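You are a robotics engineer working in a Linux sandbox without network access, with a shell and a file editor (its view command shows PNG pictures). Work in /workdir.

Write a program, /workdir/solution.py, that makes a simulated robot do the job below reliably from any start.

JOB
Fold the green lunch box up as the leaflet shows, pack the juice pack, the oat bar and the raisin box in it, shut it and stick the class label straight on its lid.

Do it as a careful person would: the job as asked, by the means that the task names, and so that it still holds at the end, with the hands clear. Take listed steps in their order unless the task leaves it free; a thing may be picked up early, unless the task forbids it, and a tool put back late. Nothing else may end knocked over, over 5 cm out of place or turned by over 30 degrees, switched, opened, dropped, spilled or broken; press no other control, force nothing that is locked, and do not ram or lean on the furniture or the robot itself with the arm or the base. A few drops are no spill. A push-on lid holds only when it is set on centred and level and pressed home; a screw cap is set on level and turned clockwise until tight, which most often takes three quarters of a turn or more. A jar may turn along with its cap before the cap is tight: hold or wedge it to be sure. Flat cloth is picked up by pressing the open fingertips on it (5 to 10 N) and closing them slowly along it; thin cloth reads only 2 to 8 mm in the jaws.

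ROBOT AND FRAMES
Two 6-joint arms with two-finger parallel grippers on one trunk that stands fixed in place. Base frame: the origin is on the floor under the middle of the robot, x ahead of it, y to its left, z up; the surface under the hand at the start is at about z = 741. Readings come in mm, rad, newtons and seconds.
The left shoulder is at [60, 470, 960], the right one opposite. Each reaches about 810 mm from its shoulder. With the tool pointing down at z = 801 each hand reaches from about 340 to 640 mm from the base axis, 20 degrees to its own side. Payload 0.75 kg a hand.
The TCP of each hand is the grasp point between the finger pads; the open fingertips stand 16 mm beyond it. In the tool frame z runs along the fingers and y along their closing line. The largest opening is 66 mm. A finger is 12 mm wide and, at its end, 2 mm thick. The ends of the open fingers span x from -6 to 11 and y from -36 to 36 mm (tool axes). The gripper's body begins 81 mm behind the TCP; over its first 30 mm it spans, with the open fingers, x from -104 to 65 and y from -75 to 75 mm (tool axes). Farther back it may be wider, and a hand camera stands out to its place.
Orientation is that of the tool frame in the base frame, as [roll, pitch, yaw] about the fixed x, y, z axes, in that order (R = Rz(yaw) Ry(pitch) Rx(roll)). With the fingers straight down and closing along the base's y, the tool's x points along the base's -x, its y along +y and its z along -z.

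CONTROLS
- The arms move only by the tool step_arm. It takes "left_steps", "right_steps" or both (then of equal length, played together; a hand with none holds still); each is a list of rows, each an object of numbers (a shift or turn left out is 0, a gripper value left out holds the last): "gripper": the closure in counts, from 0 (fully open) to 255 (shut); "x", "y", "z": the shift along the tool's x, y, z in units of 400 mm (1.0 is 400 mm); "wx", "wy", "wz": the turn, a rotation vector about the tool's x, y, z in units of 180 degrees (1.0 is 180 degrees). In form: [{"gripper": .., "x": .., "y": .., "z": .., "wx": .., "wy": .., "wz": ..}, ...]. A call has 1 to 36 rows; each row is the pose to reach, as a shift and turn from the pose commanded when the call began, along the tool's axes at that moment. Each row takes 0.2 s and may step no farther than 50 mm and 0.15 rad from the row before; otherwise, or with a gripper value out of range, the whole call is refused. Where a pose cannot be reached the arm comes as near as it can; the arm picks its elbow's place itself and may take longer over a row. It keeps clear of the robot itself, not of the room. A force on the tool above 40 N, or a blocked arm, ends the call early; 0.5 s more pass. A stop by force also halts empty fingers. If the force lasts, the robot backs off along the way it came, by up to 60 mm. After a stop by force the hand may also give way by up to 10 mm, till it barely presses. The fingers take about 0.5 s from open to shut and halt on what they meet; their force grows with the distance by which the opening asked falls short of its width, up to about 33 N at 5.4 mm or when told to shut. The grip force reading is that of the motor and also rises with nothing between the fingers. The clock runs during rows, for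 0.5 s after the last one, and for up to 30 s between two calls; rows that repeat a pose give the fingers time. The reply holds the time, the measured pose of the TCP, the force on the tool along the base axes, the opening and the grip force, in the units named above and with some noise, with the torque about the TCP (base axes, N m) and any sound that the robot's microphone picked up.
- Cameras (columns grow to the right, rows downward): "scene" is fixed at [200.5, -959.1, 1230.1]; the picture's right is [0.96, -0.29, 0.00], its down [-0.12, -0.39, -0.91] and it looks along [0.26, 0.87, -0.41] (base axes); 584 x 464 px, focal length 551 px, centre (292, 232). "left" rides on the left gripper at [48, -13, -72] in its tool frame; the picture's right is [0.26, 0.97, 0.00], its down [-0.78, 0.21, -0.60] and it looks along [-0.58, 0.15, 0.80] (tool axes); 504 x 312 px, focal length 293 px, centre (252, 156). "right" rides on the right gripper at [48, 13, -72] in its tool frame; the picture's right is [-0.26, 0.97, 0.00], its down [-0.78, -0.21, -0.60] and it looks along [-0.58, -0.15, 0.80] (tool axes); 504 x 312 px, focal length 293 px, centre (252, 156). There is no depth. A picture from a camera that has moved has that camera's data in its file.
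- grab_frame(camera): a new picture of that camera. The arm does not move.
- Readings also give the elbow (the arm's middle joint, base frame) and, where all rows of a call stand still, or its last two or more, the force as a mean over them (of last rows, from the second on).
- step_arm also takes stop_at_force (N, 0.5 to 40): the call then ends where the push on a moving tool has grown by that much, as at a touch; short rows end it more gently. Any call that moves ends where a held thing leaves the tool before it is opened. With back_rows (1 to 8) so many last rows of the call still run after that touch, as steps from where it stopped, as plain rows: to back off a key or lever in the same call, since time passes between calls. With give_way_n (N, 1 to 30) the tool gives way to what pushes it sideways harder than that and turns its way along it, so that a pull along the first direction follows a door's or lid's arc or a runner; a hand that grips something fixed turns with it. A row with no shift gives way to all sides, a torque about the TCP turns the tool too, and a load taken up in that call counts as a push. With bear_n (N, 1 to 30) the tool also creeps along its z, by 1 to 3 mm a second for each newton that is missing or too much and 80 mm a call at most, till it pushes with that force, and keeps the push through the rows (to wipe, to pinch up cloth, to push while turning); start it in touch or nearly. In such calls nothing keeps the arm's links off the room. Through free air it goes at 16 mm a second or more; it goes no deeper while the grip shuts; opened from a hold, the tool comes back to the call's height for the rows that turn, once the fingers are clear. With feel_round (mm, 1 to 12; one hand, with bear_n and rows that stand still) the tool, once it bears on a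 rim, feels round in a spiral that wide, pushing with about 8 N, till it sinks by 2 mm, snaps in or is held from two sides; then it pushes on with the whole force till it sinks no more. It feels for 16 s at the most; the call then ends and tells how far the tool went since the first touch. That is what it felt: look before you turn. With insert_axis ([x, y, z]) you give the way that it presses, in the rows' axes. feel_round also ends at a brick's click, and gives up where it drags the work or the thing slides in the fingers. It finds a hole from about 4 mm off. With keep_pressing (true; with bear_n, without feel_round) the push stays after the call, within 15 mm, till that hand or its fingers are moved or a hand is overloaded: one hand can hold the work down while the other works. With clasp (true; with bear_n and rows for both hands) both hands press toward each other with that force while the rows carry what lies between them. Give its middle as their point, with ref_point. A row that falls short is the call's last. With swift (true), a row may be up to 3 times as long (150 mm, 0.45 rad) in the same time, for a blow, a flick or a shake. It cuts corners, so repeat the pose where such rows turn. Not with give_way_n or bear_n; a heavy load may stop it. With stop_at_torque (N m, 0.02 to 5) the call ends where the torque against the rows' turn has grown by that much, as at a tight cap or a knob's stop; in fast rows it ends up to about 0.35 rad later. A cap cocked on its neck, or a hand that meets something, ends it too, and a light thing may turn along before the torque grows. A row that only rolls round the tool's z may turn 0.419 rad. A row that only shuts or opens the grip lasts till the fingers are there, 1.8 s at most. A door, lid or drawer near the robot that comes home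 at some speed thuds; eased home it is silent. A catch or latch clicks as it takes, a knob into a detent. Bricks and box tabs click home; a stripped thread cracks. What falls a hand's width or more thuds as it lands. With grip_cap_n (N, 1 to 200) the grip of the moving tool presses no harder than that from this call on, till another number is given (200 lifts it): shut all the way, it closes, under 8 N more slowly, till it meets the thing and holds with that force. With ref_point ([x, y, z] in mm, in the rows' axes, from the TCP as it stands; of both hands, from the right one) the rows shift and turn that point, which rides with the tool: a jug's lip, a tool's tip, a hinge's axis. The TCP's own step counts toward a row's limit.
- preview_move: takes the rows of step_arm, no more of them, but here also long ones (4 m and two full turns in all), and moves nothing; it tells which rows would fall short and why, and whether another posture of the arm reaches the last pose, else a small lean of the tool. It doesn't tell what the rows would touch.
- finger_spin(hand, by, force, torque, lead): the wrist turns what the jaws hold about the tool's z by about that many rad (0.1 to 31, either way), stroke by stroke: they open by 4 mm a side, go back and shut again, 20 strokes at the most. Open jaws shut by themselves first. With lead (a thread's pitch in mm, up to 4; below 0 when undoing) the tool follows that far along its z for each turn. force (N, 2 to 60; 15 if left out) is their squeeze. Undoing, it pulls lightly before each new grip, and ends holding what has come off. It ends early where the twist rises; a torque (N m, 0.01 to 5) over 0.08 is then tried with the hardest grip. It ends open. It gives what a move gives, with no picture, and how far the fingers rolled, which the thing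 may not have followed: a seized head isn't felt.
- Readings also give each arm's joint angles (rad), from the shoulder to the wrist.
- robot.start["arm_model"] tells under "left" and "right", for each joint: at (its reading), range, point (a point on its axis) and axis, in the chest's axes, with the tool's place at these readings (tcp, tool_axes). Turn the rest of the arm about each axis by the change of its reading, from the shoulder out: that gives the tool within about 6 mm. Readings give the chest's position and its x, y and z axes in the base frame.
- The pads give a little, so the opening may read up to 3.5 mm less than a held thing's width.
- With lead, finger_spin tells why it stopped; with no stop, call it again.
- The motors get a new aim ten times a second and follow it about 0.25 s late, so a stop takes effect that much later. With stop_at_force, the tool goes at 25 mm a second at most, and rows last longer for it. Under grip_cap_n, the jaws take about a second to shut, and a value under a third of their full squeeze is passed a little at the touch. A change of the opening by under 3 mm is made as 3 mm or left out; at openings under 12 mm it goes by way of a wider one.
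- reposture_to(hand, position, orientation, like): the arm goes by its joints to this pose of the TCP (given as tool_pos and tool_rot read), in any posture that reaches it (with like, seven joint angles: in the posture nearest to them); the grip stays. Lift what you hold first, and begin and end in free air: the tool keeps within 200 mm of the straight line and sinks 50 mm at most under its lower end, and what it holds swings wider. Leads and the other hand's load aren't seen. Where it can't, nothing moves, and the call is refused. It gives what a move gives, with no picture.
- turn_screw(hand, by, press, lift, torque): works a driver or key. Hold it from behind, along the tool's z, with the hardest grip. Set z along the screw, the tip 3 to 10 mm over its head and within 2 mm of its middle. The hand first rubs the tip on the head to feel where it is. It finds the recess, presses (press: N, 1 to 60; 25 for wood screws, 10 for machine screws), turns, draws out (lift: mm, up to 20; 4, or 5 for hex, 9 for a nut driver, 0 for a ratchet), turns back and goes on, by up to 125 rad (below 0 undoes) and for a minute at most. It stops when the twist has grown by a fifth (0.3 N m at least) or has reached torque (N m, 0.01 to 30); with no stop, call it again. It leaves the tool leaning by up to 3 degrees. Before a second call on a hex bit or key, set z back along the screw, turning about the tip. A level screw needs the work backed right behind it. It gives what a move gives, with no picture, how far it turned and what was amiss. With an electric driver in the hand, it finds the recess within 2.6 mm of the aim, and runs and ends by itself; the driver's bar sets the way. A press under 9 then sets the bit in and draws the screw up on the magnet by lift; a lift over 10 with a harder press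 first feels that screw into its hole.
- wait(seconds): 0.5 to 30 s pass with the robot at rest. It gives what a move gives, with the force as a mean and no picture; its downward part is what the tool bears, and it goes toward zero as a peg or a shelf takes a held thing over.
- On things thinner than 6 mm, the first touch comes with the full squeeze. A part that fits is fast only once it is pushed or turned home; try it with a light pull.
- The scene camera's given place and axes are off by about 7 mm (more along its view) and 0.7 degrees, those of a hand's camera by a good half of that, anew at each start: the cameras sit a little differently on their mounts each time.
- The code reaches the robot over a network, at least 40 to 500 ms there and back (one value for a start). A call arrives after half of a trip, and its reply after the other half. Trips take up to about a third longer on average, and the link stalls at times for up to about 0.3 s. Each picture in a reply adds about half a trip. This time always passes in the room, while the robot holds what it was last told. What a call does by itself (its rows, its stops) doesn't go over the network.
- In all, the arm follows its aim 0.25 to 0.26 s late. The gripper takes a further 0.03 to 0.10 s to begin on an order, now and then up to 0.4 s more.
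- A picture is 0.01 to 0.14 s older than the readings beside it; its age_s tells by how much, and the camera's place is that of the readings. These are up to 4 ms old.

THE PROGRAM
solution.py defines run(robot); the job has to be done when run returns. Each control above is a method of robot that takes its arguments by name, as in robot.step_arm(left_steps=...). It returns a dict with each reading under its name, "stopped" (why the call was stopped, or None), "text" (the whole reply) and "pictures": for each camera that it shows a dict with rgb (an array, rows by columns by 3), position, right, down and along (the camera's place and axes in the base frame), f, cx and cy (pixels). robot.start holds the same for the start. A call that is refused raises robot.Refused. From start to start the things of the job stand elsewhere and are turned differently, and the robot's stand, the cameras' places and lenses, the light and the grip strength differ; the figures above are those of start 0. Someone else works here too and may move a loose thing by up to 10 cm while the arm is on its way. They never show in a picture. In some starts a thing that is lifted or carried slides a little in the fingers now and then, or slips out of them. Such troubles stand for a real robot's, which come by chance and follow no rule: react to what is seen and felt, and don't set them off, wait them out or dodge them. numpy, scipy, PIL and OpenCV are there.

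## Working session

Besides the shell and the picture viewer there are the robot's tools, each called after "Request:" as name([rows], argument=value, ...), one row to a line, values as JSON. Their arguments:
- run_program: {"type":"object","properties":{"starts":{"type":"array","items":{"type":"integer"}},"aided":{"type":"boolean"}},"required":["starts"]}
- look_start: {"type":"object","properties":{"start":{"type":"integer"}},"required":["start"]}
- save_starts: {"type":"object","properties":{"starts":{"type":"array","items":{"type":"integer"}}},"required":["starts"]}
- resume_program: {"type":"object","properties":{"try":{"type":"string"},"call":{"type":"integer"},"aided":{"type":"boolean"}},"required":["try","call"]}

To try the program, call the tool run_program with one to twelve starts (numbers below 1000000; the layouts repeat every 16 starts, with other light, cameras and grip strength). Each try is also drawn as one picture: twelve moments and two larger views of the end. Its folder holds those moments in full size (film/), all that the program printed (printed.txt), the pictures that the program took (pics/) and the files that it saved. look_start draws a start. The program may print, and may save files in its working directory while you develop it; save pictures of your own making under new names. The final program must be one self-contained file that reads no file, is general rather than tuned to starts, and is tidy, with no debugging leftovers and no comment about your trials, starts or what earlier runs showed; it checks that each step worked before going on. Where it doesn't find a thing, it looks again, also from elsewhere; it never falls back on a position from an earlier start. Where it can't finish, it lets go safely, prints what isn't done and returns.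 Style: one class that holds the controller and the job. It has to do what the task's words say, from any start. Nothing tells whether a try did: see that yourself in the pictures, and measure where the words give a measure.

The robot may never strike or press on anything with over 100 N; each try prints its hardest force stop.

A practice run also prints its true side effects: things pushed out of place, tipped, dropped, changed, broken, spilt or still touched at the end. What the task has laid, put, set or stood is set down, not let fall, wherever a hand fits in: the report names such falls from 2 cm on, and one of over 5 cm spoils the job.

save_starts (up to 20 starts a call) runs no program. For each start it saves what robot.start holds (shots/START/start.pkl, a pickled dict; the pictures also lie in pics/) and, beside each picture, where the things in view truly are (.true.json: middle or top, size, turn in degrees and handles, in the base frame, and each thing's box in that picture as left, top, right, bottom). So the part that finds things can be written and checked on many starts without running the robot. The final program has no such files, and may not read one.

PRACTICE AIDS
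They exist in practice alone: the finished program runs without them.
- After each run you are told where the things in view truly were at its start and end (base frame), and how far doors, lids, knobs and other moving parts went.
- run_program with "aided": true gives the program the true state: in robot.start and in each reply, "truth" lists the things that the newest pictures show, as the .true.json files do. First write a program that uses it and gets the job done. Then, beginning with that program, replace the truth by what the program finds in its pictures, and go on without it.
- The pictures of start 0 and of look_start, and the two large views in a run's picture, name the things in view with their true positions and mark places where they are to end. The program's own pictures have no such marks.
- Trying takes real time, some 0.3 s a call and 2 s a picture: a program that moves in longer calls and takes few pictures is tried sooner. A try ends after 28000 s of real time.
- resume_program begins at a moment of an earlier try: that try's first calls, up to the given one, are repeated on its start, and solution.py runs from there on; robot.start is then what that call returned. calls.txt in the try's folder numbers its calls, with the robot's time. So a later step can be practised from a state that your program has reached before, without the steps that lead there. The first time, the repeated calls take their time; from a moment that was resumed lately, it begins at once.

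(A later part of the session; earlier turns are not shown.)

View /tmp/m.png

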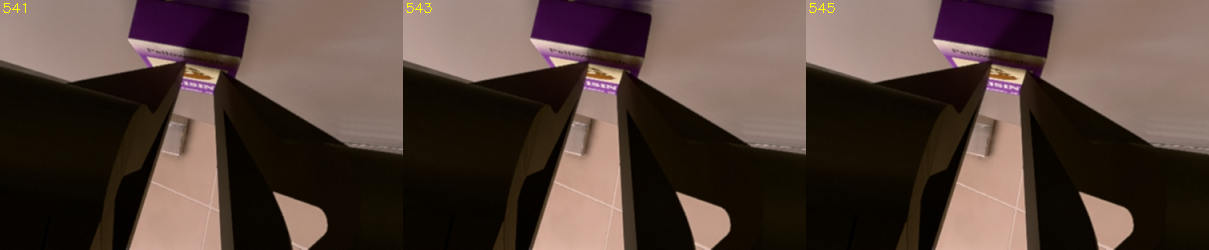

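```bash
cd /workdir/dev; grep -h -A4 "^DO.*draw" ../runs/1[34][0-6]*/out.txt ../runs/13[7-9]*/out.txt | grep -E "^DO|find" | cut -c1-90 | head; cat > _e.py <<'E'
from ed import *
rep('''        def plan(pitch, flip):
            pose = self.things[name].pose
            centre''','''        def plan(pitch, roll):
            pose = self.things[name].pose
            centre''')
rep("frame(height * Z, vec(sin(lean), 0, -cos(lean)), flip * Y)","frame(height * Z, vec(sin(lean), 0, -cos(lean)), Y) @ turn(Z, roll)")
rep('''choices(pitch=(35, 42, 48), flip=(1, -1)), touching=[name],
                      hands=[hand], subject=name)''','''choices(pitch=(35, 42, 48, 54), roll=(180, 165, -165)),
                      touching=[name], hands=[hand], subject=name)''')
E
python3 _e.py; cat > _tt.py <<'E'
def test(j):
    j.verbose=1
    for k in range(2):
        j.perform(j.raking('raisin box','left'),may_shift=False); j.seek('raisin box'); t=j.robot.truth['raisin box']; print(t['centre'],t['yaw'],t['tilt'])
    j.perform(j.raking('oat bar','left'),may_shift=False); j.seek('oat bar'); t=j.robot.truth['oat bar']; print(t['centre'],t['yaw'],t['tilt'])
E
python3 build.py 148_start82 s536 < _tt.py
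```

```text
DO 119 t252 draw oat bar nearer r 35 @357 -5 -38 r551/-96
find3 131 oat bar 50 0.72 [-0.1 -3.4 -1.9] 0
DO 129 t273 draw oat bar nearer r 35 @357 -5 -38 r551/-96
resume 148_start82 536
```

Request:
resume_program(try="148_start82", call=536, aided=true)

```text
start 82: the program ran to its end; ended at 989 s after 20 calls; force stops 0; side effects: none; picture: runs/150_start82/film.png
truly, at the start (base frame, mm): green lunch box middle [312.0, 430.0, 750.0], turned -15.0 degrees; juice pack middle [594.0, 207.0, 763.0], turned 6.0 degrees; green lunch box inside top [313.0, 434.0, 751.0], turned -15.0 degrees; oat bar middle [613.0, 527.0, 757.0], turned -6.0 degrees; raisin box middle [724.0, 405.0, 757.0], turned 98.0 degrees; class label middle [170.0, 785.0, 824.0], turned -53.0 degrees; green lunch box right outer wall middle [436.0, 398.0, 750.0], turned to -0.0 degrees (shut 90.0, open 0.0); green lunch box right back ear middle [448.0, 479.0, 750.0], turned to 0.0 degrees (shut 90.0, open 0.0); green lunch box right wall top middle [467.0, 390.0, 750.0], turned to 0.0 degrees (shut 90.0, open 0.0); green lunch box back wall middle [333.0, 511.0, 750.0], turned to -0.0 degrees (shut 90.0, open 0.0); green lunch box right inner wall middle [498.0, 382.0, 750.0], turned to 0.0 degrees (shut 90.0, open 0.0); green lunch box right front ear middle [406.0, 321.0, 750.0], turned to -0.0 degrees (shut 90.0, open 0.0); green lunch box right lid wing middle [459.0, 563.0, 750.0], turned to 0.0 degrees (shut 90.0, open 0.0); green lunch box front wall middle [291.0, 350.0, 750.0], turned to 0.0 degrees (shut 90.0, open 0.0); green lunch box lid middle [354.0, 589.0, 750.0], turned to -0.0 degrees (shut 90.0, open 0.0); green lunch box left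 back ear middle [218.0, 539.0, 750.0], turned to 0.0 degrees (shut 90.0, open 0.0)
truly, at the end (base frame, mm): green lunch box middle [417.0, 482.0, 750.0], turned 97.0 degrees; juice pack middle [404.0, 533.0, 766.0], turned -84.0 degrees; oat bar middle [613.0, 527.0, 757.0], turned -6.0 degrees; raisin box middle [808.0, 401.0, 757.0], turned 97.0 degrees; green lunch box left wall top middle [428.0, 387.0, 808.0], turned to 84.3 degrees (shut 90.0, open 0.0); green lunch box front wall middle [471.0, 488.0, 779.0], turned to 89.3 degrees (shut 90.0, open 0.0); green lunch box left outer wall middle [428.0, 384.0, 779.0], turned to 89.5 degrees (shut 90.0, open 0.0); green lunch box left lid wing middle [371.0, 368.0, 861.0], turned to -9.4 degrees (shut 90.0, open 0.0); green lunch box tuck flap middle [360.0, 475.0, 938.0], turned to 0.0 degrees (shut 90.0, open 0.0); green lunch box lid middle [361.0, 475.0, 860.0], turned to -0.3 degrees (shut 90.0, open 0.0); green lunch box right wall top middle [405.0, 576.0, 808.0], turned to 83.2 degrees (shut 90.0, open 0.0); green lunch box back wall middle [363.0, 475.0, 779.0], turned to 89.2 degrees (shut 90.0, open 0.0); green lunch box right inner wall middle [406.0, 572.0, 780.0], turned to 96.1 degrees (shut 90.0, open 0.0); green lunch box right outer wall middle [405.0, 580.0, 779.0], turned to 89.5 degrees (shut 90.0, open 0.0)
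truly, parts that move: green lunch box right outer wall turns from 90 (shut) to 0 (open) degrees: -0 at the start, -0 to 89.5 on the way, 89.5 at the end; green lunch box right back ear turns from 90 (shut) to 0 (open) degrees: 0 at the start, 0 to 0 on the way, 0 at the end; green lunch box right wall top turns from 90 (shut) to 0 (open) degrees: 0 at the start, 0 to 83.2 on the way, 83.2 at the end; green lunch box back wall turns from 90 (shut) to 0 (open) degrees: -0 at the start, -0 to 89.2 on the way, 89.2 at the end; green lunch box right inner wall turns from 90 (shut) to 0 (open) degrees: 0 at the start, 0 to 96.1 on the way, 96.1 at the end; green lunch box right front ear turns from 90 (shut) to 0 (open) degrees: -0 at the start, -0 to -0 on the way, -0 at the end; green lunch box right lid wing turns from 90 (shut) to 0 (open) degrees: 0 at the start, 0 to 0.1 on the way, 0.1 at the end; green lunch box front wall turns from 90 (shut) to 0 (open) degrees: 0 at the start, 0 to 89.3 on the way, 89.3 at the end
```

```bash
cd /workdir; cut -c1-150 runs/150_start82/out.txt; grep -B12 -A3 "no room to stick" runs/148_start83/out.txt | grep -E "^DO|^Setb|way" | cut -c1-130; tail -25 runs/148_start83/out.txt | grep -E "^DO|way"; grep -B4 "arm fell short" runs/148_start85/out.txt | cut -c1-150
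```

```text
find0 539 raisin box 50 0.70 [-3.2 -7.  -0.2] -1
DO 536 t957 draw raisin box into reach l 48 165 @422 480 97 r362/95
  mv 540 err [-1.5 -1.8  6.9] F [-1. -4.  4.] w 14/14.0 0 p0
  mv 541 err [-1.1 -1.6  6.2] F [-1. -3.  8.] w 14/13.6 0 p5
  mv 542 err [-0.8  3.  -7.1] F [ -2. -14.  -6.] w 14/14.0 0 p5
  mv 543 err [-0.3  0.5  1.9] F [ 1. -1. -5.] w 14/14.0 0 p0
[808.0, 401.0, 757.0] 97.0 0
find2 549 raisin box 50 0.64 [-2.7 -7.  -0.2] 0
DO 546 t978 draw raisin box into reach l 48 -165 @422 480 97 r362/95
  mv 550 err [-0.7 -2.3  7.3] F [-0. -5.  3.] w 14/13.6 0 p0
  mv 551 err [-0.7 -1.9  5.8] F [ 0.  3. 10.] w 14/13.2 0 p5
  mv 552 err [-0.1  2.4 -5.2] F [ -2. -11.  -6.] w 14/13.6 0 p5
  mv 553 err [ 0.2 -0.7  1.5] F [-1. -1. -5.] w 14/13.6 0 p0
[808.0, 401.0, 757.0] 97.0 0
test:2540 perform:2472 perform:1390 get_ready:2474 get_ready:1384 Setback('the hand cannot get there to draw the oat bar into reach')
== MARK end 556 t 988.5 cpu 4
Setback in sticking the label on: there is no room to stick the label on
DO 818 t1710 drag box r 28 90 @407 -255 16 r408/-16
DO 818 t1710 drag box r 28 90 @407 -255 16 r408/-16
DO 844 t1749 take label l 38 @362 54 14 r514/68
  way ('left', -60, -1)
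DO 852 t1771 stick label on l 28 0 @361 55 14 r513/68
DO 869 t1806 press label down l 0 0 @361 55 14 r513/68
find24 645 oat bar 50 0.73 [-0.6  0.5 -3.6] 0
obs75 646 sr ok 133/136 mv 0 -0  | d[-1.4  0.1  0.6] 0.5 t0 lid=-0 fl=0 rt=86 ri=94
  items jui [53.  6. 18.] -1 t0; rai [-52.  16.  12.] 0 t0; oat [-2.  5. 12.] 0 t0;
  ! 648 right hand out of reach, approached as far as the arm can: row 32 (row 32: the arm can't take that pose from t
Setback in shutting the lid: the arm fell short
```

```bash
cd /workdir/dev; cat > _tt.py <<'E'
def test(j):
    j.survey()
    def go(n,pitch,roll,push,d):
        j.seek(n); t=j.robot.truth[n]; c=vec(*t['centre']); h=bearing(c-SHOULDER['left']); way=vec(*polar(1,h),0); spot=j.things[n].pose[:3,3]+(FOOD[n][2]/2+1)*Z
        def plan():
            at=lambda x,z: j.at_tip(shift(spot-x*way+z*Z)@turn(Z,h)@frame(ORIGIN,vec(sin(pitch),0,-cos(pitch)),Y)@turn(Z,roll),14)
            return dict(enter=[at(0,40),at(0,8),at(0,0)],lead=[at(0,0),at(d,0)],leave=[at(d,40)])
        def act(legs):
            j.move(legs['enter'],stride=12); a=j.held_up(legs['lead'][0]); j.insist(legs['lead'],stride=4,push=push); print('   held %.0f %.0f'%(a,j.held_up(legs['lead'][0]))); j.move(legs['leave'])
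        try: j.perform(Stroke('x',plan,act,[{}],touching=[n],hands=['left'],subject=None),may_shift=False)
        except Setback as e: print(e)
        j.robot.grab_frame(camera='scene'); j.robot.grab_frame(camera='left'); print('RES',n,pitch,roll,push,vec(*j.robot.truth[n]['centre'])-c)
    for p,r,f in ((48,0,5),(48,165,5),(48,0,10),(35,0,5),(35,165,5),(25,0,5)): go('raisin box',p,r,f,12)
    for p,r,f in ((35,0,5),(35,165,5)): go('juice pack',p,r,f,12)
E
python3 build.py < _tt.py
```

```text
(no output)
```

Request:
run_program(starts=[82], aided=true)

```text
start 82: the program ran to its end; ended at 183 s after 106 calls; force stops 0; side effects: none; picture: runs/151_start82/film.png
truly, at the start (base frame, mm): green lunch box middle [312.0, 430.0, 750.0], turned -15.0 degrees; juice pack middle [594.0, 207.0, 763.0], turned 6.0 degrees; green lunch box inside top [313.0, 434.0, 751.0], turned -15.0 degrees; oat bar middle [613.0, 527.0, 757.0], turned -6.0 degrees; raisin box middle [724.0, 405.0, 757.0], turned 98.0 degrees; class label middle [170.0, 785.0, 824.0], turned -53.0 degrees; green lunch box right outer wall middle [436.0, 398.0, 750.0], turned to -0.0 degrees (shut 90.0, open 0.0); green lunch box right back ear middle [448.0, 479.0, 750.0], turned to 0.0 degrees (shut 90.0, open 0.0); green lunch box right wall top middle [467.0, 390.0, 750.0], turned to 0.0 degrees (shut 90.0, open 0.0); green lunch box back wall middle [333.0, 511.0, 750.0], turned to -0.0 degrees (shut 90.0, open 0.0); green lunch box right inner wall middle [498.0, 382.0, 750.0], turned to 0.0 degrees (shut 90.0, open 0.0); green lunch box right front ear middle [406.0, 321.0, 750.0], turned to -0.0 degrees (shut 90.0, open 0.0); green lunch box right lid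 wing middle [459.0, 563.0, 750.0], turned to 0.0 degrees (shut 90.0, open 0.0); green lunch box front wall middle [291.0, 350.0, 750.0], turned to 0.0 degrees (shut 90.0, open 0.0); green lunch box lid middle [354.0, 589.0, 750.0], turned to -0.0 degrees (shut 90.0, open 0.0); green lunch box left back ear middle [218.0, 539.0, 750.0], turned to 0.0 degrees (shut 90.0, open 0.0)
truly, at the end (base frame, mm): green lunch box middle [312.0, 430.0, 750.0], turned -15.0 degrees; juice pack middle [576.0, 215.0, 763.0], turned 9.0 degrees; oat bar middle [613.0, 527.0, 757.0], turned -6.0 degrees; raisin box middle [692.0, 409.0, 757.0], turned 98.0 degrees; class label middle [170.0, 785.0, 824.0], turned -53.0 degrees; green lunch box right inner wall middle [498.0, 382.0, 750.0], turned to 0.0 degrees (shut 90.0, open 0.0); green lunch box right front ear middle [406.0, 321.0, 750.0], turned to -0.0 degrees (shut 90.0, open 0.0); green lunch box right wall top middle [467.0, 390.0, 750.0], turned to 0.0 degrees (shut 90.0, open 0.0); green lunch box right outer wall middle [436.0, 398.0, 750.0], turned to -0.0 degrees (shut 90.0, open 0.0); green lunch box right back ear middle [448.0, 479.0, 750.0], turned to 0.0 degrees (shut 90.0, open 0.0); green lunch box front wall middle [291.0, 350.0, 750.0], turned to 0.0 degrees (shut 90.0, open 0.0); green lunch box right lid wing middle [459.0, 563.0, 750.0], turned to 0.0 degrees (shut 90.0, open 0.0); green lunch box back wall middle [333.0, 511.0, 750.0], turned to -0.0 degrees (shut 90.0, open 0.0); green lunch box lid middle [354.0, 589.0, 750.0], turned to -0.0 degrees (shut 90.0, open 0.0)
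truly, parts that move: green lunch box right outer wall turns from 90 (shut) to 0 (open) degrees: -0 at the start, -0 to -0 on the way, -0 at the end; green lunch box right back ear turns from 90 (shut) to 0 (open) degrees: 0 at the start, 0 to 0 on the way, 0 at the end; green lunch box right wall top turns from 90 (shut) to 0 (open) degrees: 0 at the start, 0 to 0 on the way, 0 at the end; green lunch box back wall turns from 90 (shut) to 0 (open) degrees: -0 at the start, -0 to -0 on the way, -0 at the end; green lunch box right inner wall turns from 90 (shut) to 0 (open) degrees: 0 at the start, 0 to 0 on the way, 0 at the end; green lunch box right front ear turns from 90 (shut) to 0 (open) degrees: -0 at the start, -0 to -0 on the way, -0 at the end; green lunch box right lid wing turns from 90 (shut) to 0 (open) degrees: 0 at the start, 0 to 0 on the way, 0 at the end; green lunch box front wall turns from 90 (shut) to 0 (open) degrees: 0 at the start, 0 to 0 on the way, 0 at the end
```

```bash
cd /workdir; grep -v "^obs\|^find\|^DO" runs/151_start82/out.txt | cut -c1-150
```

```text
the hand cannot get there to x
RES raisin box 48 0 5 [0. 0. 0.]
the hand cannot get there to x
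RES raisin box 48 165 5 [0. 0. 0.]
the hand cannot get there to x
RES raisin box 48 0 10 [0. 0. 0.]
   held 3 3
RES raisin box 35 0 5 [-9.  1.  0.]
   held 3 3
RES raisin box 35 165 5 [-12.   2.   0.]
   held 2 3
RES raisin box 25 0 5 [-11.   1.   0.]
   held 4 3
RES juice pack 35 0 5 [-9.  4.  0.]
   held 4 3
RES juice pack 35 165 5 [-9.  4.  0.]
== MARK end 106 t 182.7 cpu 29
```

```bash
cd /workdir/dev; cat > _t.py <<'E'
from core import *
d='/workdir/runs/149_start82/pics/'; F=sorted(glob.glob(d+'*scene.png'),key=lambda f:int(f.split('/')[-1].split('_')[0])); f=F[-1]; c=json.load(open(f[:-3]+'json'))
p=vec(790,401,766)-c['position']; u=c['cx']+c['f']*(p@c['right'])/(p@c['along']); v=c['cy']+c['f']*(p@c['down'])/(p@c['along']); print(F,u,v)
im=cv2.imread(f); u,v=int(u),int(v)
sheet([im,cv2.resize(im[v-45:v+30,max(u-60,0):u+40],None,fx=6,fy=6,interpolation=cv2.INTER_CUBIC)],2)
E
python3 _t.py
```

```text
['/workdir/runs/149_start82/pics/598_scene.png'] 500.4078603443161 385.39302974094585
```

View /tmp/m.png

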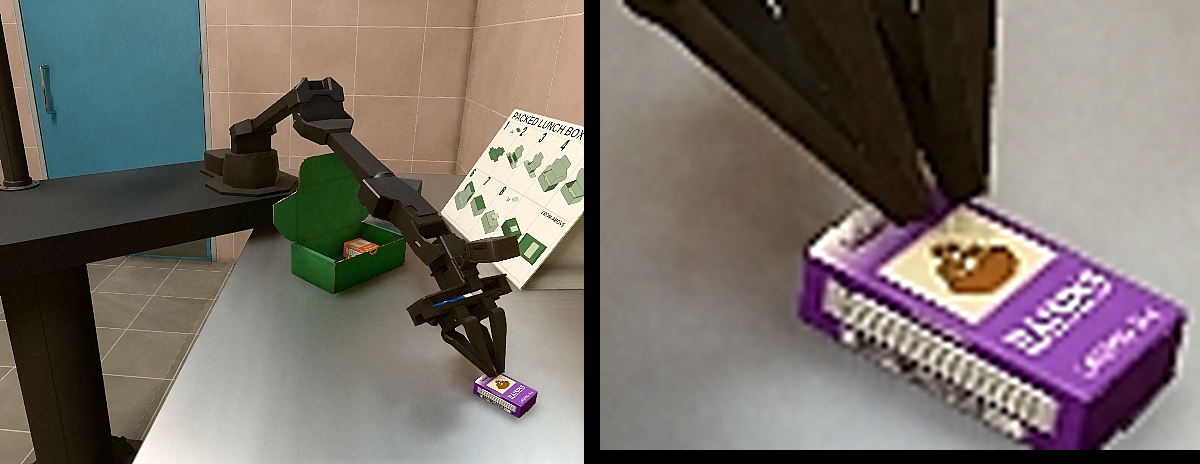

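```bash
cd /workdir/dev; cat > _e.py <<'E'
from ed import *
rep('''        def plan(pitch, roll):
            pose = self.things[name].pose
            centre''','''        def plan(off_centre, pitch, flip):
            pose = self.things[name].pose
            centre''')
rep("frame(height * Z, vec(sin(lean), 0, -cos(lean)), Y) @ turn(Z, roll)","frame(height * Z, vec(sin(lean), 0, -cos(lean)), flip * Y)")
rep('''choices(pitch=(35, 42, 48, 54), roll=(180, 165, -165)),''','''choices(off_centre=(0, 0.4), pitch=(35, 42, 48), flip=(1, -1)),''')
rep('''spot = apply(pose, np.clip(42 * way @ pose[:3, :3] + 11.5 * Z, 10 - half, half - (10, 10, -1)))''',
'''spot = apply(pose, off_centre * half * (way @ pose[:3, :3]) + half * Z)''')
put('70','''    @staticmethod
    def hold_on(name, pitch):
        """Where the fingertips hold a piece of food, in its own frame: across it, with the hand leaning toward its -y end.

        At the longest reach, with the hand leaning far the other way, they hold it by its near end.
        """
        top = FOOD[name][2] / 2
        return frame(vec(0, 6 * sin(pitch) + 23 * (pitch < -45), max(top - 17, 5.5 - top)), vec(0, sin(pitch), -cos(pitch)), X)
''')
rep("HANDS, (-19, -5, 19, -32, -45))","HANDS, (-19, -5, 19, -32, -45, -49))")
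E
python3 _e.py; grep -n -B2 "def hold_on" src/70_pack.py; cat > _tt.py <<'E'
def test(j):
    j.verbose=1
    j.set_aside('raisin box'); j.seek('raisin box'); t=j.robot.truth['raisin box']; print(t['centre'],t['yaw'],t['tilt'])
E
python3 build.py 148_start82 s536 < _tt.py; cat > _t.py <<'E'
from core import *
j=Replay('148_start82').at('s536')
for p in (-49,-52): print(p); why(j,j.taking('raisin box','left',p),lim=-.1)
print(j.choose(j.setting_aside('raisin box','left',-49,j.things['raisin box'].pose[:3,3])) is not None)
E
python3 _t.py; cat src/90_label.py
```

```text
2-
3-    @staticmethod
4:    def hold_on(name, pitch):
resume 148_start82 536
-49
0 0 left 1 room -0.04 j1 {} clear -11 cmd 30
0 0 left -1 room -0.04 j1 {} clear -11 cmd 30
-52
0 0 left 1 room -0.02 j1 {} clear -9 cmd 30
0 0 left -1 room -0.02 j1 {} clear -9 cmd 30
True
    # ---- Labelling ----

    @staticmethod
    def hold_on_label(skew, flip, bend=0.0):
        """Where the fingertips hold the label, in its own frame: by the end that overhangs the feeder, which they bend up."""
        return shift(vec(-15 * sin(skew), -28, 0)) @ turn(-X, bend) @ frame(ORIGIN, vec(sin(skew), cos(skew), 0), flip * Z)

    def label_place(self, end):
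        """Where the label goes, clear of the print on the lid."""
        x, yaw = (23, 90) if self.label_across else (13, 0)
        return self.footing() @ shift(vec(x, 0, LID_TOP)) @ turn(Z, yaw + end)

    def peeling(self, hand, skew, flip):
        def plan(bend):
            def at(back, up, opening):
                way = vec(-back * sin(skew), -back * cos(skew), up)
                return self.at_tip(self.things['feeder'].pose @ shift(way) @ self.hold_on_label(skew, flip, bend), opening, -flip)

            under = 9 + 10 * sin(bend)
            wide = (under + 13) / cos(bend)
            above = self.things['feeder'].pose @ frame(ORIGIN, vec(sin(skew), cos(skew), -1.5),
                                                       flip * Z) @ shift(vec(30, 0, -100))
            return dict(enter=[(above, OPEN), at(30, 15, wide), at(26, -under, wide)],
                        under=[at(0, -under, wide)], grip=[at(0, 0, 0)],
                        leave=[at(0, 8, 0), at(4, 30, 0), at(4, 30 + 70 * sin(bend), 0)])

        def act(legs, **_):
            self.move(legs['enter'], stride=12)
            self.settle(legs['enter'][-1], 2)
            self.move(legs['under'] + legs['grip'], stride=6, dwell=3)
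            self.load = Load('label', block(vec(60, 80, 8)), shift(TIP) @ inv(self.hold_on_label(skew, flip)),
                             lambda: self.sticking(hand, skew, flip))
            self.insist(legs['leave'], stride=6)

        return Stroke('take the label', plan, act, choices(bend=(18, 28, 38, 50)), touching=['feeder'],
                      hands=[hand], subject='feeder')

    def sticking(self, hand, skew, flip):
        """The label's free end meets the lid first. Then the upper finger pins it while the lower one leaves its glue."""
        def plan(end, bend):
            def at(back, up, opening, bend):
                pose, _ = self.at_tip(shift(vec(0, -back, up)) @ self.hold_on_label(skew, flip, bend), opening, -flip)
                lowest = self.cloud(self.finger_bodies(pose, opening))[:, 2].min()
                return self.label_place(end) @ shift(-min(lowest, 0) * Z) @ pose, opening

            drop = 68 * sin(bend)
            return dict(enter=[at(-10, drop + height, 0, bend) for height in (50, 15)],
                        lay=[at(-10, drop, 0, bend), at(-7, 16, 0, 42), at(-6, 9, 0, 60), at(-7, 9, 0, 75)],
                        rise=[at(-7, 8, 12, 82), at(-5, 2, 24, 90)],
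                        peel=[at(back, 0, 27 + back, 92) for back in (-3, 18)],
                        leave=[at(18, height, 45, 92) for height in (15, 70)])

        def act(legs, **_):
            self.move(legs['enter'], stride=12)
            self.insist(legs['lay'] + legs['rise'], stride=5, dwell=1)
            self.load = None
            self.insist(legs['peel'], stride=4, dwell=2, push=8)
            self.insist(legs['leave'], stride=10)
            self.check_label()

        return Stroke('stick the label on', plan, act, choices(bend=(28, 38), end=(0, 180)), hands=[hand])

    def check_label(self):
        """Looks whether the label is on the lid, and how straight."""
        likeness, pose = self.glimpse(self.look(apply(self.footing(), LID_TOP * Z), Z, 240), 'label', self.state[:3], 70)
        if likeness > 0.55:
            self.done.add('label')
            print(f'The label lies on the lid, {abs(wrap(bearing(pose[:, 0]) - self.state[YAW], 90)):.0f} degrees from straight.')
        return 'label' in self.done

    def smoothing(self):
        """Dabs the label down all over with both fingertips."""
        def plan(end, pitch):
            def at(y, height, opening):
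                return self.at_tip(self.label_place(end) @ frame(vec(0, y, height), vec(0, sin(pitch), -cos(pitch)), X), opening)

            spots = (0, 20), (28, 40), (0, 40), (-28, 40)
            return dict(enter=[at(0, 70, 20)],
                        dab=[at(y, height, opening) for y, opening in spots for height in (20, 0, 20)],
                        leave=[at(0, 70, 40)])

        def act(legs, **_):
            self.move(legs['enter'])
            for above, on in zip(legs['dab'][::3], legs['dab'][1::3]):
                self.move([above, on], stride=12)
                self.move([on], push=10, dwell=4)
                self.move([above], stride=12)
            self.move(legs['leave'])
            self.done.add('pressing')

        return Stroke('press the label down', plan, act, choices(pitch=(0, 25, 45), end=(0, 180)))

    def label(self):
        """The shut box cannot be turned. If the label cannot be laid along one edge of the lid, it goes along the other."""
        if self.tries['stick the label on'] and self.check_label():
            return
        self.seek('feeder')
        ways = itertools.product(HANDS, (0, 25, -25, 45, -45, 60, -60, 66, -66, 72, -72), (1, -1))
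        try:
            if not self.carry([(self.peeling(*way), partial(self.sticking, *way)) for way in ways]):
                raise Setback('the label is out of reach')
        except NoRoom:
            self.label_across = not self.label_across
            raise
```

```bash
cd /workdir/dev; python3 final.py; wc /workdir/solution.py; awk 'length>130' /workdir/solution.py | head; diff <(cat src_v10/*) <(cat src/*) | head -300
```

```text
  2388  15090 131215 /workdir/solution.py
257a258
>         self.peaks = Counter()
511,512c512,514
<         self.plate = solid(corners((-100, 180), (-592, 592), (775, 836)), 18)
<         self.pedestal = solid(corners((-75, 75), (-75, 75), (-125, 20)), 25)
---
>         self.plate = solid(corners((-100, 178), (-595, 595), (775, 836)), 18)
>         pedestal = solid(np.array([(*polar(r, a), z) for r, z in ((112, -125), (68, 20)) for a in range(0, 360, 30)]), 25)
>         self.pedestals = {hand: (pedestal, shift(SHOULDER[hand])) for hand in HANDS}
659c661
<         return -(self.table[:, :2] @ moved + self.table[:, 2:]).max((1, 2))
---
>         return -(self.table[:, :2] @ moved + self.table[:, 2:]).max((1, 2), initial=-np.inf)
725c727
<                 result |= self.hidden(eye, points, bodies + [(self.pedestal, shift(SHOULDER[hand]))], 8)
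---
>                 result |= self.hidden(eye, points, bodies + [self.pedestals[hand]], 8)
885,886c887,889
<             scores = np.array([sum(self.sample(view.vote, self.project(view, places[:, None] + apply(turn(Z, yaw), points))).sum(1)
<                                    for view in views) for yaw in turns])
---
>             guesses = [places[:, None] + apply(turn(Z, yaw), points) for yaw in turns]
>             scores = np.array([sum(self.sample(view.vote, self.project(view, guess)).sum(1) for view in views)
>                                for guess in guesses])
1237c1240
<         return self.cloud(self.room_bodies(without) + other_arm + [(self.pedestal, shift(SHOULDER[hand]))])
---
>         return self.cloud(self.room_bodies(without) + other_arm + [self.pedestals[hand]])
1323,1324c1326,1327
<         return all(self.gap(self.arm_bodies(hand, qs[i], openings[i]),
<                             things) > 7 and self.clearance(hand, qs[i], None, panels) > 0.5
---
>         return all(self.gap(self.arm_bodies(hand, qs[i], openings[i]), things) > 7
>                    and self.clearance(hand, qs[i], None, panels) > 0.5 and self.is_permitted(hand, qs[i], openings[i])
1326a1330,1334
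>     def is_permitted(self, hand, q, opening):
>         """The robot keeps the arm off its stand by what the joints read, not by where the arm truly is."""
>         arm = self.cloud(self.arm_bodies(hand, q - self.offsets(hand), opening))
>         return self.gap([(self.plate, STILL), self.pedestals[hand]], arm) > 7
> 
1427c1435
<         """The angle that a crease keeps of the largest that it was bent to."""
---
>         """The angle that a crease keeps of the one that it was held at."""
1489a1498
>             self.peaks[name] = peak * made
1513,1514c1522,1523
<         supported = (self.overlap(moves @ self.footing(),
<                                   stroke.support) > 0) & (distance(moves @ self.footing(), stroke.swept) > 14)
---
>         footings = moves @ self.footing()
>         supported = (self.overlap(footings, stroke.support) > 0) & (distance(footings, stroke.swept) > 14)
1537,1538c1546,1548
<         room = np.max([room for room, _ in self.scope(stroke, moves, distance)],
<                       0) if stroke.subject == 'box' else np.ones(len(moves))
---
>         room = np.ones(len(moves))
>         if stroke.subject == 'box':
>             room = np.max([room for room, _ in self.scope(stroke, moves, distance)], 0)
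1575c1585
<         room = self.cloud(self.room_bodies() + [(self.pedestal, shift(place)) for place in SHOULDER.values()])
---
>         room = self.cloud(self.room_bodies() + list(self.pedestals.values()))
1581,1582c1591,1592
<         leeway = np.minimum(distance(moves, thinned(self.cloud(self.box_bodies()), 18)),
<                             self.overlap(moves @ self.footing(), self.panels['floor'].body.corners) + 30)
---
>         gaps = distance(moves, thinned(self.cloud(self.box_bodies()), 18))
>         leeway = np.minimum(gaps, self.overlap(moves @ self.footing(), self.panels['floor'].body.corners) + 30)
1584c1594
<         free = leeway >= min(leeway[here][0], margin)
---
>         free = (leeway >= min(leeway[here][0], margin)) & (gaps >= min(gaps[here][0], 8))
1609c1619
<         """A stroke that takes the whole box along need keep clear of it only as the hand goes in."""
---
>         """A stroke that takes the whole box along may begin anywhere, and need keep clear of it only as the hand goes in."""
1613c1623
<         return stroke._replace(variants=variants, moving=self.panels)
---
>         return stroke._replace(variants=variants, moving=self.panels, support=np.zeros((0, 3)))
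1685d1694
<             height = 0
1687d1695
<                 self.move([(shift(height * Z) @ pose, opening)], stride=15, push=11)
1688a1697
>                 self.move([(shift(height * Z) @ pose, opening)], stride=15, push=11)
1993c2002,2005
<         """Where the fingertips hold a piece of food, in its own frame: across it, with the hand leaning toward its -y end."""
---
>         """Where the fingertips hold a piece of food, in its own frame: across it, with the hand leaning toward its -y end.
> 
>         At the longest reach, with the hand leaning far the other way, they hold it by its near end.
>         """
1995c2007
<         return frame(vec(0, 6 * sin(pitch), max(top - 17, 5.5 - top)), vec(0, sin(pitch), -cos(pitch)), X)
---
>         return frame(vec(0, 6 * sin(pitch) + 23 * (pitch < -45), max(top - 17, 5.5 - top)), vec(0, sin(pitch), -cos(pitch)), X)
2092c2104
<         """Draws a piece of food that lies too far off to be gripped nearer, with the fingertips on its near end."""
---
>         """Draws a piece of food along under the fingertips, if it lies too far off or too near the stand to be gripped."""
2095c2107
<         def plan(pitch):
---
>         def plan(off_centre, pitch, flip):
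2097,2102c2109,2118
<             spot = apply(pose, np.clip(apply(inv(pose), SHOULDER[hand]) / 18, 10 - half, half - (10, 10, -1)))
< 
<             def at(nearer, height):
<                 lean = pitch - height / 5 - nearer / 10
<                 tip = frame(vec(-nearer, 0, height), vec(sin(lean), 0, -cos(lean)), Y)
<                 return self.at_tip(shift(spot) @ turn(Z, bearing(spot - SHOULDER[hand])) @ tip, 14)
---
>             centre = pose[:3, 3]
>             to_stand = np.clip(centre, self.plate.corners.min(0) + 30, self.plate.corners.max(0) - 30) - centre
>             goal, facing = (self.middle, to_stand) if norm(to_stand) < 150 else (SHOULDER[hand], centre - SHOULDER[hand])
>             way = vec(*polar(1, bearing(goal - centre)), 0)
>             spot = apply(pose, off_centre * half * (way @ pose[:3, :3]) + half * Z)
> 
>             def at(drawn, height):
>                 lean = pitch - height / 5 - drawn / 10
>                 tip = turn(Z, bearing(facing)) @ frame(height * Z, vec(sin(lean), 0, -cos(lean)), flip * Y)
>                 return self.at_tip(shift(spot + drawn * way) @ tip, 14)
2111,2112c2127,2128
<         return Stroke(f'draw the {name} nearer', plan, act, choices(pitch=(35, 42, 48)), touching=[name],
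<                       hands=[hand], subject=name)
---
>         return Stroke(f'draw the {name} into reach', plan, act, choices(off_centre=(0, 0.4), pitch=(35, 42, 48), flip=(1, -1)),
>                       touching=[name], hands=[hand], subject=name)
2117c2133
<         ways = itertools.product(((0, 12, -12), (24, -24, 34, -34, 44, -44)), HANDS, (-19, -5, 19, -32, -45))
---
>         ways = itertools.product(((0, 12, -12), (24, -24, 34, -34, 44, -44)), HANDS, (-19, -5, 19, -32, -45, -49))
2148c2164
<     def curling_flap(self):
---
>     def curling_flap(self, angle):
2150,2151c2166,2168
<             ways = self.there_and_back(lambda lid, angle: self.pose_of('flap', {'lid': lid, 'flap': angle}),
<                                        [(self.angle('lid'), self.angle('flap')), (-10, peak)], [(0, self.spring_back(peak))])
---
>             ways = self.there_and_back(lambda lid, flap: self.pose_of('flap', {'lid': lid, 'flap': flap}),
>                                        [(self.angle('lid'), self.angle('flap')), (-peak / 10, peak)],
>                                        [(0, max(self.spring_back(peak), 0))])
2155c2172
<         return self.bending('flap', plan, choices(peak=(100,), lean=(0, 30, -30, 60, -60), flip=(1, -1)), push=6, early=True)
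---
>         return self.bending('flap', plan, choices(peak=[angle], lean=(0, 30, -30, 60, -60), flip=(1, -1)), push=6, early=True)
2186a2204,2206
>                     if lid < 50 and self.angle('lid') < lid - 12:
>                         self.free_lid()
>                         raise Setback('a wing keeps the lid from going down')
2198a2219,2224
>     def free_lid(self):
>         """Lets the lid spring back, so that its wings can be creased anew."""
>         self.let_go()
>         self.peaks.clear()
>         self.expect({name: self.spring_back(self.angle(name)) for name in ('lid', 'flap')})
> 
2200c2226,2229
<         """The strokes that can come next in shutting the box."""
---
>         """The strokes that can come next in shutting the box. The wings can be creased only while the flap is straight."""
>         def is_creased(wing):
>             return min(self.angle(wing) + self.tries[f'fold the {wing}'], self.spring_back(self.peaks[wing])) > 81
> 
2203,2205c2232,2238
<         wings = [self.turning_wing(side, leans) for leans, enough in (((60, 48), 76), ((15, 30, 0), 40))
<                  for side in SIDES if self.angle(f'{side} wing') < enough]
<         return wings or [self.curling_flap() if self.angle('flap') < 38 else self.tucking()]
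---
>         sides = [side for side in SIDES if not is_creased(f'{side} wing')]
>         if not sides:
>             return [self.curling_flap(100) if self.angle('flap') < 38 else self.tucking()]
>         if self.angle('flap') > 30:
>             return [self.curling_flap(0)]
>         return ([self.turning_wing(side, (60, 48)) for side in sides] +
>                 [self.turning_wing(side, (15, 30, 0)) for side in sides if self.angle(f'{side} wing') < 40])
```

```bash
cd /workdir/dev; ls src; python3 ed.py hold_on set_aside raking label label_across; cat src/9*
```

```text
00_head.py
10_arm.py
15_move.py
20_world.py
25_cam.py
30_sight.py
35_survey.py
40_plan.py
42_stroke.py
45_card.py
50_room.py
60_fold.py
70_pack.py
80_shut.py
90_label.py
95_job.py
    @staticmethod
    def hold_on(name, pitch):
        """Where the fingertips hold a piece of food, in its own frame: across it, with the hand leaning toward its -y end.

        At the longest reach, with the hand leaning far the other way, they hold it by its near end.
        """
        top = FOOD[name][2] / 2
        return frame(vec(0, 6 * sin(pitch) + 23 * (pitch < -45), max(top - 17, 5.5 - top)), vec(0, sin(pitch), -cos(pitch)), X)

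    def set_aside(self, name, may_shift=True):
        self.seek(name)
        origin = self.things[name].pose[:3, 3]
        ways = itertools.product(((0, 12, -12), (24, -24, 34, -34, 44, -44)), HANDS, (-19, -5, 19, -32, -45, -49))
        if not self.carry([(self.taking(name, *way, skews), partial(self.setting_aside, name, *way, origin))
                           for skews, *way in ways], may_shift):
            self.perform(*(self.raking(name, hand) for hand in HANDS), may_shift=False)
            raise Setback(f'the {name} lay out of reach')

    def raking(self, name, hand):
        """Draws a piece of food along under the fingertips, if it lies too far off or too near the stand to be gripped."""
        half = vec(*FOOD[name]) / 2

        def plan(off_centre, pitch, flip):
            pose = self.things[name].pose
            centre = pose[:3, 3]
            to_stand = np.clip(centre, self.plate.corners.min(0) + 30, self.plate.corners.max(0) - 30) - centre
            goal, facing = (self.middle, to_stand) if norm(to_stand) < 150 else (SHOULDER[hand], centre - SHOULDER[hand])
            way = vec(*polar(1, bearing(goal - centre)), 0)
            spot = apply(pose, off_centre * half * (way @ pose[:3, :3]) + half * Z)

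            def at(drawn, height):
                lean = pitch - height / 5 - drawn / 10
                tip = turn(Z, bearing(facing)) @ frame(height * Z, vec(sin(lean), 0, -cos(lean)), flip * Y)
                return self.at_tip(shift(spot + drawn * way) @ tip, 14)

            return dict(enter=[at(20, 50), at(0, 8), at(0, 0)], lead=[at(0, 0), at(80, 0)], leave=[at(80, 50)])

        def act(legs, **_):
            self.move(legs['enter'], stride=12)
            self.insist(legs['lead'], stride=8, push=5)
            self.move(legs['leave'])

        return Stroke(f'draw the {name} into reach', plan, act, choices(off_centre=(0, 0.4), pitch=(35, 42, 48), flip=(1, -1)),
                      touching=[name], hands=[hand], subject=name)

    def label(self):
        """The shut box cannot be turned. If the label cannot be laid along one edge of the lid, it goes along the other."""
        if self.tries['stick the label on'] and self.check_label():
            return
        self.seek('feeder')
        ways = itertools.product(HANDS, (0, 25, -25, 45, -45, 60, -60, 66, -66, 72, -72), (1, -1))
        try:
            if not self.carry([(self.peeling(*way), partial(self.sticking, *way)) for way in ways]):
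                raise Setback('the label is out of reach')
        except NoRoom:
            self.label_across = not self.label_across
            raise

    # ---- Labelling ----

    @staticmethod
    def hold_on_label(skew, flip, bend=0.0):
        """Where the fingertips hold the label, in its own frame: by the end that overhangs the feeder, which they bend up."""
        return shift(vec(-15 * sin(skew), -28, 0)) @ turn(-X, bend) @ frame(ORIGIN, vec(sin(skew), cos(skew), 0), flip * Z)

    def label_place(self, end):
        """Where the label goes, clear of the print on the lid."""
        x, yaw = (23, 90) if self.label_across else (13, 0)
        return self.footing() @ shift(vec(x, 0, LID_TOP)) @ turn(Z, yaw + end)

    def peeling(self, hand, skew, flip):
        def plan(bend):
            def at(back, up, opening):
                way = vec(-back * sin(skew), -back * cos(skew), up)
                return self.at_tip(self.things['feeder'].pose @ shift(way) @ self.hold_on_label(skew, flip, bend), opening, -flip)

            under = 9 + 10 * sin(bend)
            wide = (under + 13) / cos(bend)
            above = self.things['feeder'].pose @ frame(ORIGIN, vec(sin(skew), cos(skew), -1.5),
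                                                       flip * Z) @ shift(vec(30, 0, -100))
            return dict(enter=[(above, OPEN), at(30, 15, wide), at(26, -under, wide)],
                        under=[at(0, -under, wide)], grip=[at(0, 0, 0)],
                        leave=[at(0, 8, 0), at(4, 30, 0), at(4, 30 + 70 * sin(bend), 0)])

        def act(legs, **_):
            self.move(legs['enter'], stride=12)
            self.settle(legs['enter'][-1], 2)
            self.move(legs['under'] + legs['grip'], stride=6, dwell=3)
            self.load = Load('label', block(vec(60, 80, 8)), shift(TIP) @ inv(self.hold_on_label(skew, flip)),
                             lambda: self.sticking(hand, skew, flip))
            self.insist(legs['leave'], stride=6)

        return Stroke('take the label', plan, act, choices(bend=(18, 28, 38, 50)), touching=['feeder'],
                      hands=[hand], subject='feeder')

    def sticking(self, hand, skew, flip):
        """The label's free end meets the lid first. Then the upper finger pins it while the lower one leaves its glue."""
        def plan(end, bend):
            def at(back, up, opening, bend):
                pose, _ = self.at_tip(shift(vec(0, -back, up)) @ self.hold_on_label(skew, flip, bend), opening, -flip)
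                lowest = self.cloud(self.finger_bodies(pose, opening))[:, 2].min()
                return self.label_place(end) @ shift(-min(lowest, 0) * Z) @ pose, opening

            drop = 68 * sin(bend)
            return dict(enter=[at(-10, drop + height, 0, bend) for height in (50, 15)],
                        lay=[at(-10, drop, 0, bend), at(-7, 16, 0, 42), at(-6, 9, 0, 60), at(-7, 9, 0, 75)],
                        rise=[at(-7, 8, 12, 82), at(-5, 2, 24, 90)],
                        peel=[at(back, 0, 27 + back, 92) for back in (-3, 18)],
                        leave=[at(18, height, 45, 92) for height in (15, 70)])

        def act(legs, **_):
            self.move(legs['enter'], stride=12)
            self.insist(legs['lay'] + legs['rise'], stride=5, dwell=1)
            self.load = None
            self.insist(legs['peel'], stride=4, dwell=2, push=8)
            self.insist(legs['leave'], stride=10)
            self.check_label()

        return Stroke('stick the label on', plan, act, choices(bend=(28, 38), end=(0, 180)), hands=[hand])

    def check_label(self):
        """Looks whether the label is on the lid, and how straight."""
        likeness, pose = self.glimpse(self.look(apply(self.footing(), LID_TOP * Z), Z, 240), 'label', self.state[:3], 70)
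        if likeness > 0.55:
            self.done.add('label')
            print(f'The label lies on the lid, {abs(wrap(bearing(pose[:, 0]) - self.state[YAW], 90)):.0f} degrees from straight.')
        return 'label' in self.done

    def smoothing(self):
        """Dabs the label down all over with both fingertips."""
        def plan(end, pitch):
            def at(y, height, opening):
                return self.at_tip(self.label_place(end) @ frame(vec(0, y, height), vec(0, sin(pitch), -cos(pitch)), X), opening)

            spots = (0, 20), (28, 40), (0, 40), (-28, 40)
            return dict(enter=[at(0, 70, 20)],
                        dab=[at(y, height, opening) for y, opening in spots for height in (20, 0, 20)],
                        leave=[at(0, 70, 40)])

        def act(legs, **_):
            self.move(legs['enter'])
            for above, on in zip(legs['dab'][::3], legs['dab'][1::3]):
                self.move([above, on], stride=12)
                self.move([on], push=10, dwell=4)
                self.move([above], stride=12)
            self.move(legs['leave'])
            self.done.add('pressing')

        return Stroke('press the label down', plan, act, choices(pitch=(0, 25, 45), end=(0, 180)))

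    def label(self):
        """The shut box cannot be turned. If the label cannot be laid along one edge of the lid, it goes along the other."""
        if self.tries['stick the label on'] and self.check_label():
            return
        self.seek('feeder')
        ways = itertools.product(HANDS, (0, 25, -25, 45, -45, 60, -60, 66, -66, 72, -72), (1, -1))
        try:
            if not self.carry([(self.peeling(*way), partial(self.sticking, *way)) for way in ways]):
                raise Setback('the label is out of reach')
        except NoRoom:
            self.label_across = not self.label_across
            raise

    # ---- The job ----

    def steps(self):
        """The parts of the job: what each is, a test whether it is done, and what takes it further."""
        yield 'finding the things', lambda: self.table is not None, self.survey
        yield 'folding the box', lambda: self.done >= set(SIDES), self.fold
        for name in FOOD:
            yield f'packing the {name}', partial(self.packed.__contains__, name), partial(self.pack, name)
        yield 'shutting the lid', lambda: 'lid' in self.done, lambda: self.perform(*self.lid_strokes())
        yield 'sticking the label on', lambda: 'label' in self.done, self.label
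        yield 'pressing the label down', lambda: 'pressing' in self.done, lambda: self.perform(self.smoothing())

    def open_steps(self):
        return [(what, advance) for what, is_done, advance in self.steps() if not is_done()]

    def is_stuck(self):
        return self.setbacks > 15 or any(count > 8 for name, count in self.tries.items() if not name.endswith(('box', 'table')))

    def recover(self, setback):
        """Sets down what the hand still holds, frees the fingers, and looks at the box anew."""
        if self.load and not isinstance(setback, Slipped):
            with contextlib.suppress(Setback):
                self.perform(self.load.put_back(), may_shift=False)
        self.let_go()
        self.review(slide=20)

    def run(self):
        while self.open_steps() and not self.is_stuck():
            what, advance = self.open_steps()[0]
            try:
                advance()
            except Setback as setback:
                print(f'Setback in {what}: {setback}')
                self.setbacks += 1
                with contextlib.suppress(Setback):
                    self.recover(setback)
        with contextlib.suppress(Setback):
            self.park(self.hand)
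        for what, _ in self.open_steps():
            print('Not done:', what)
```

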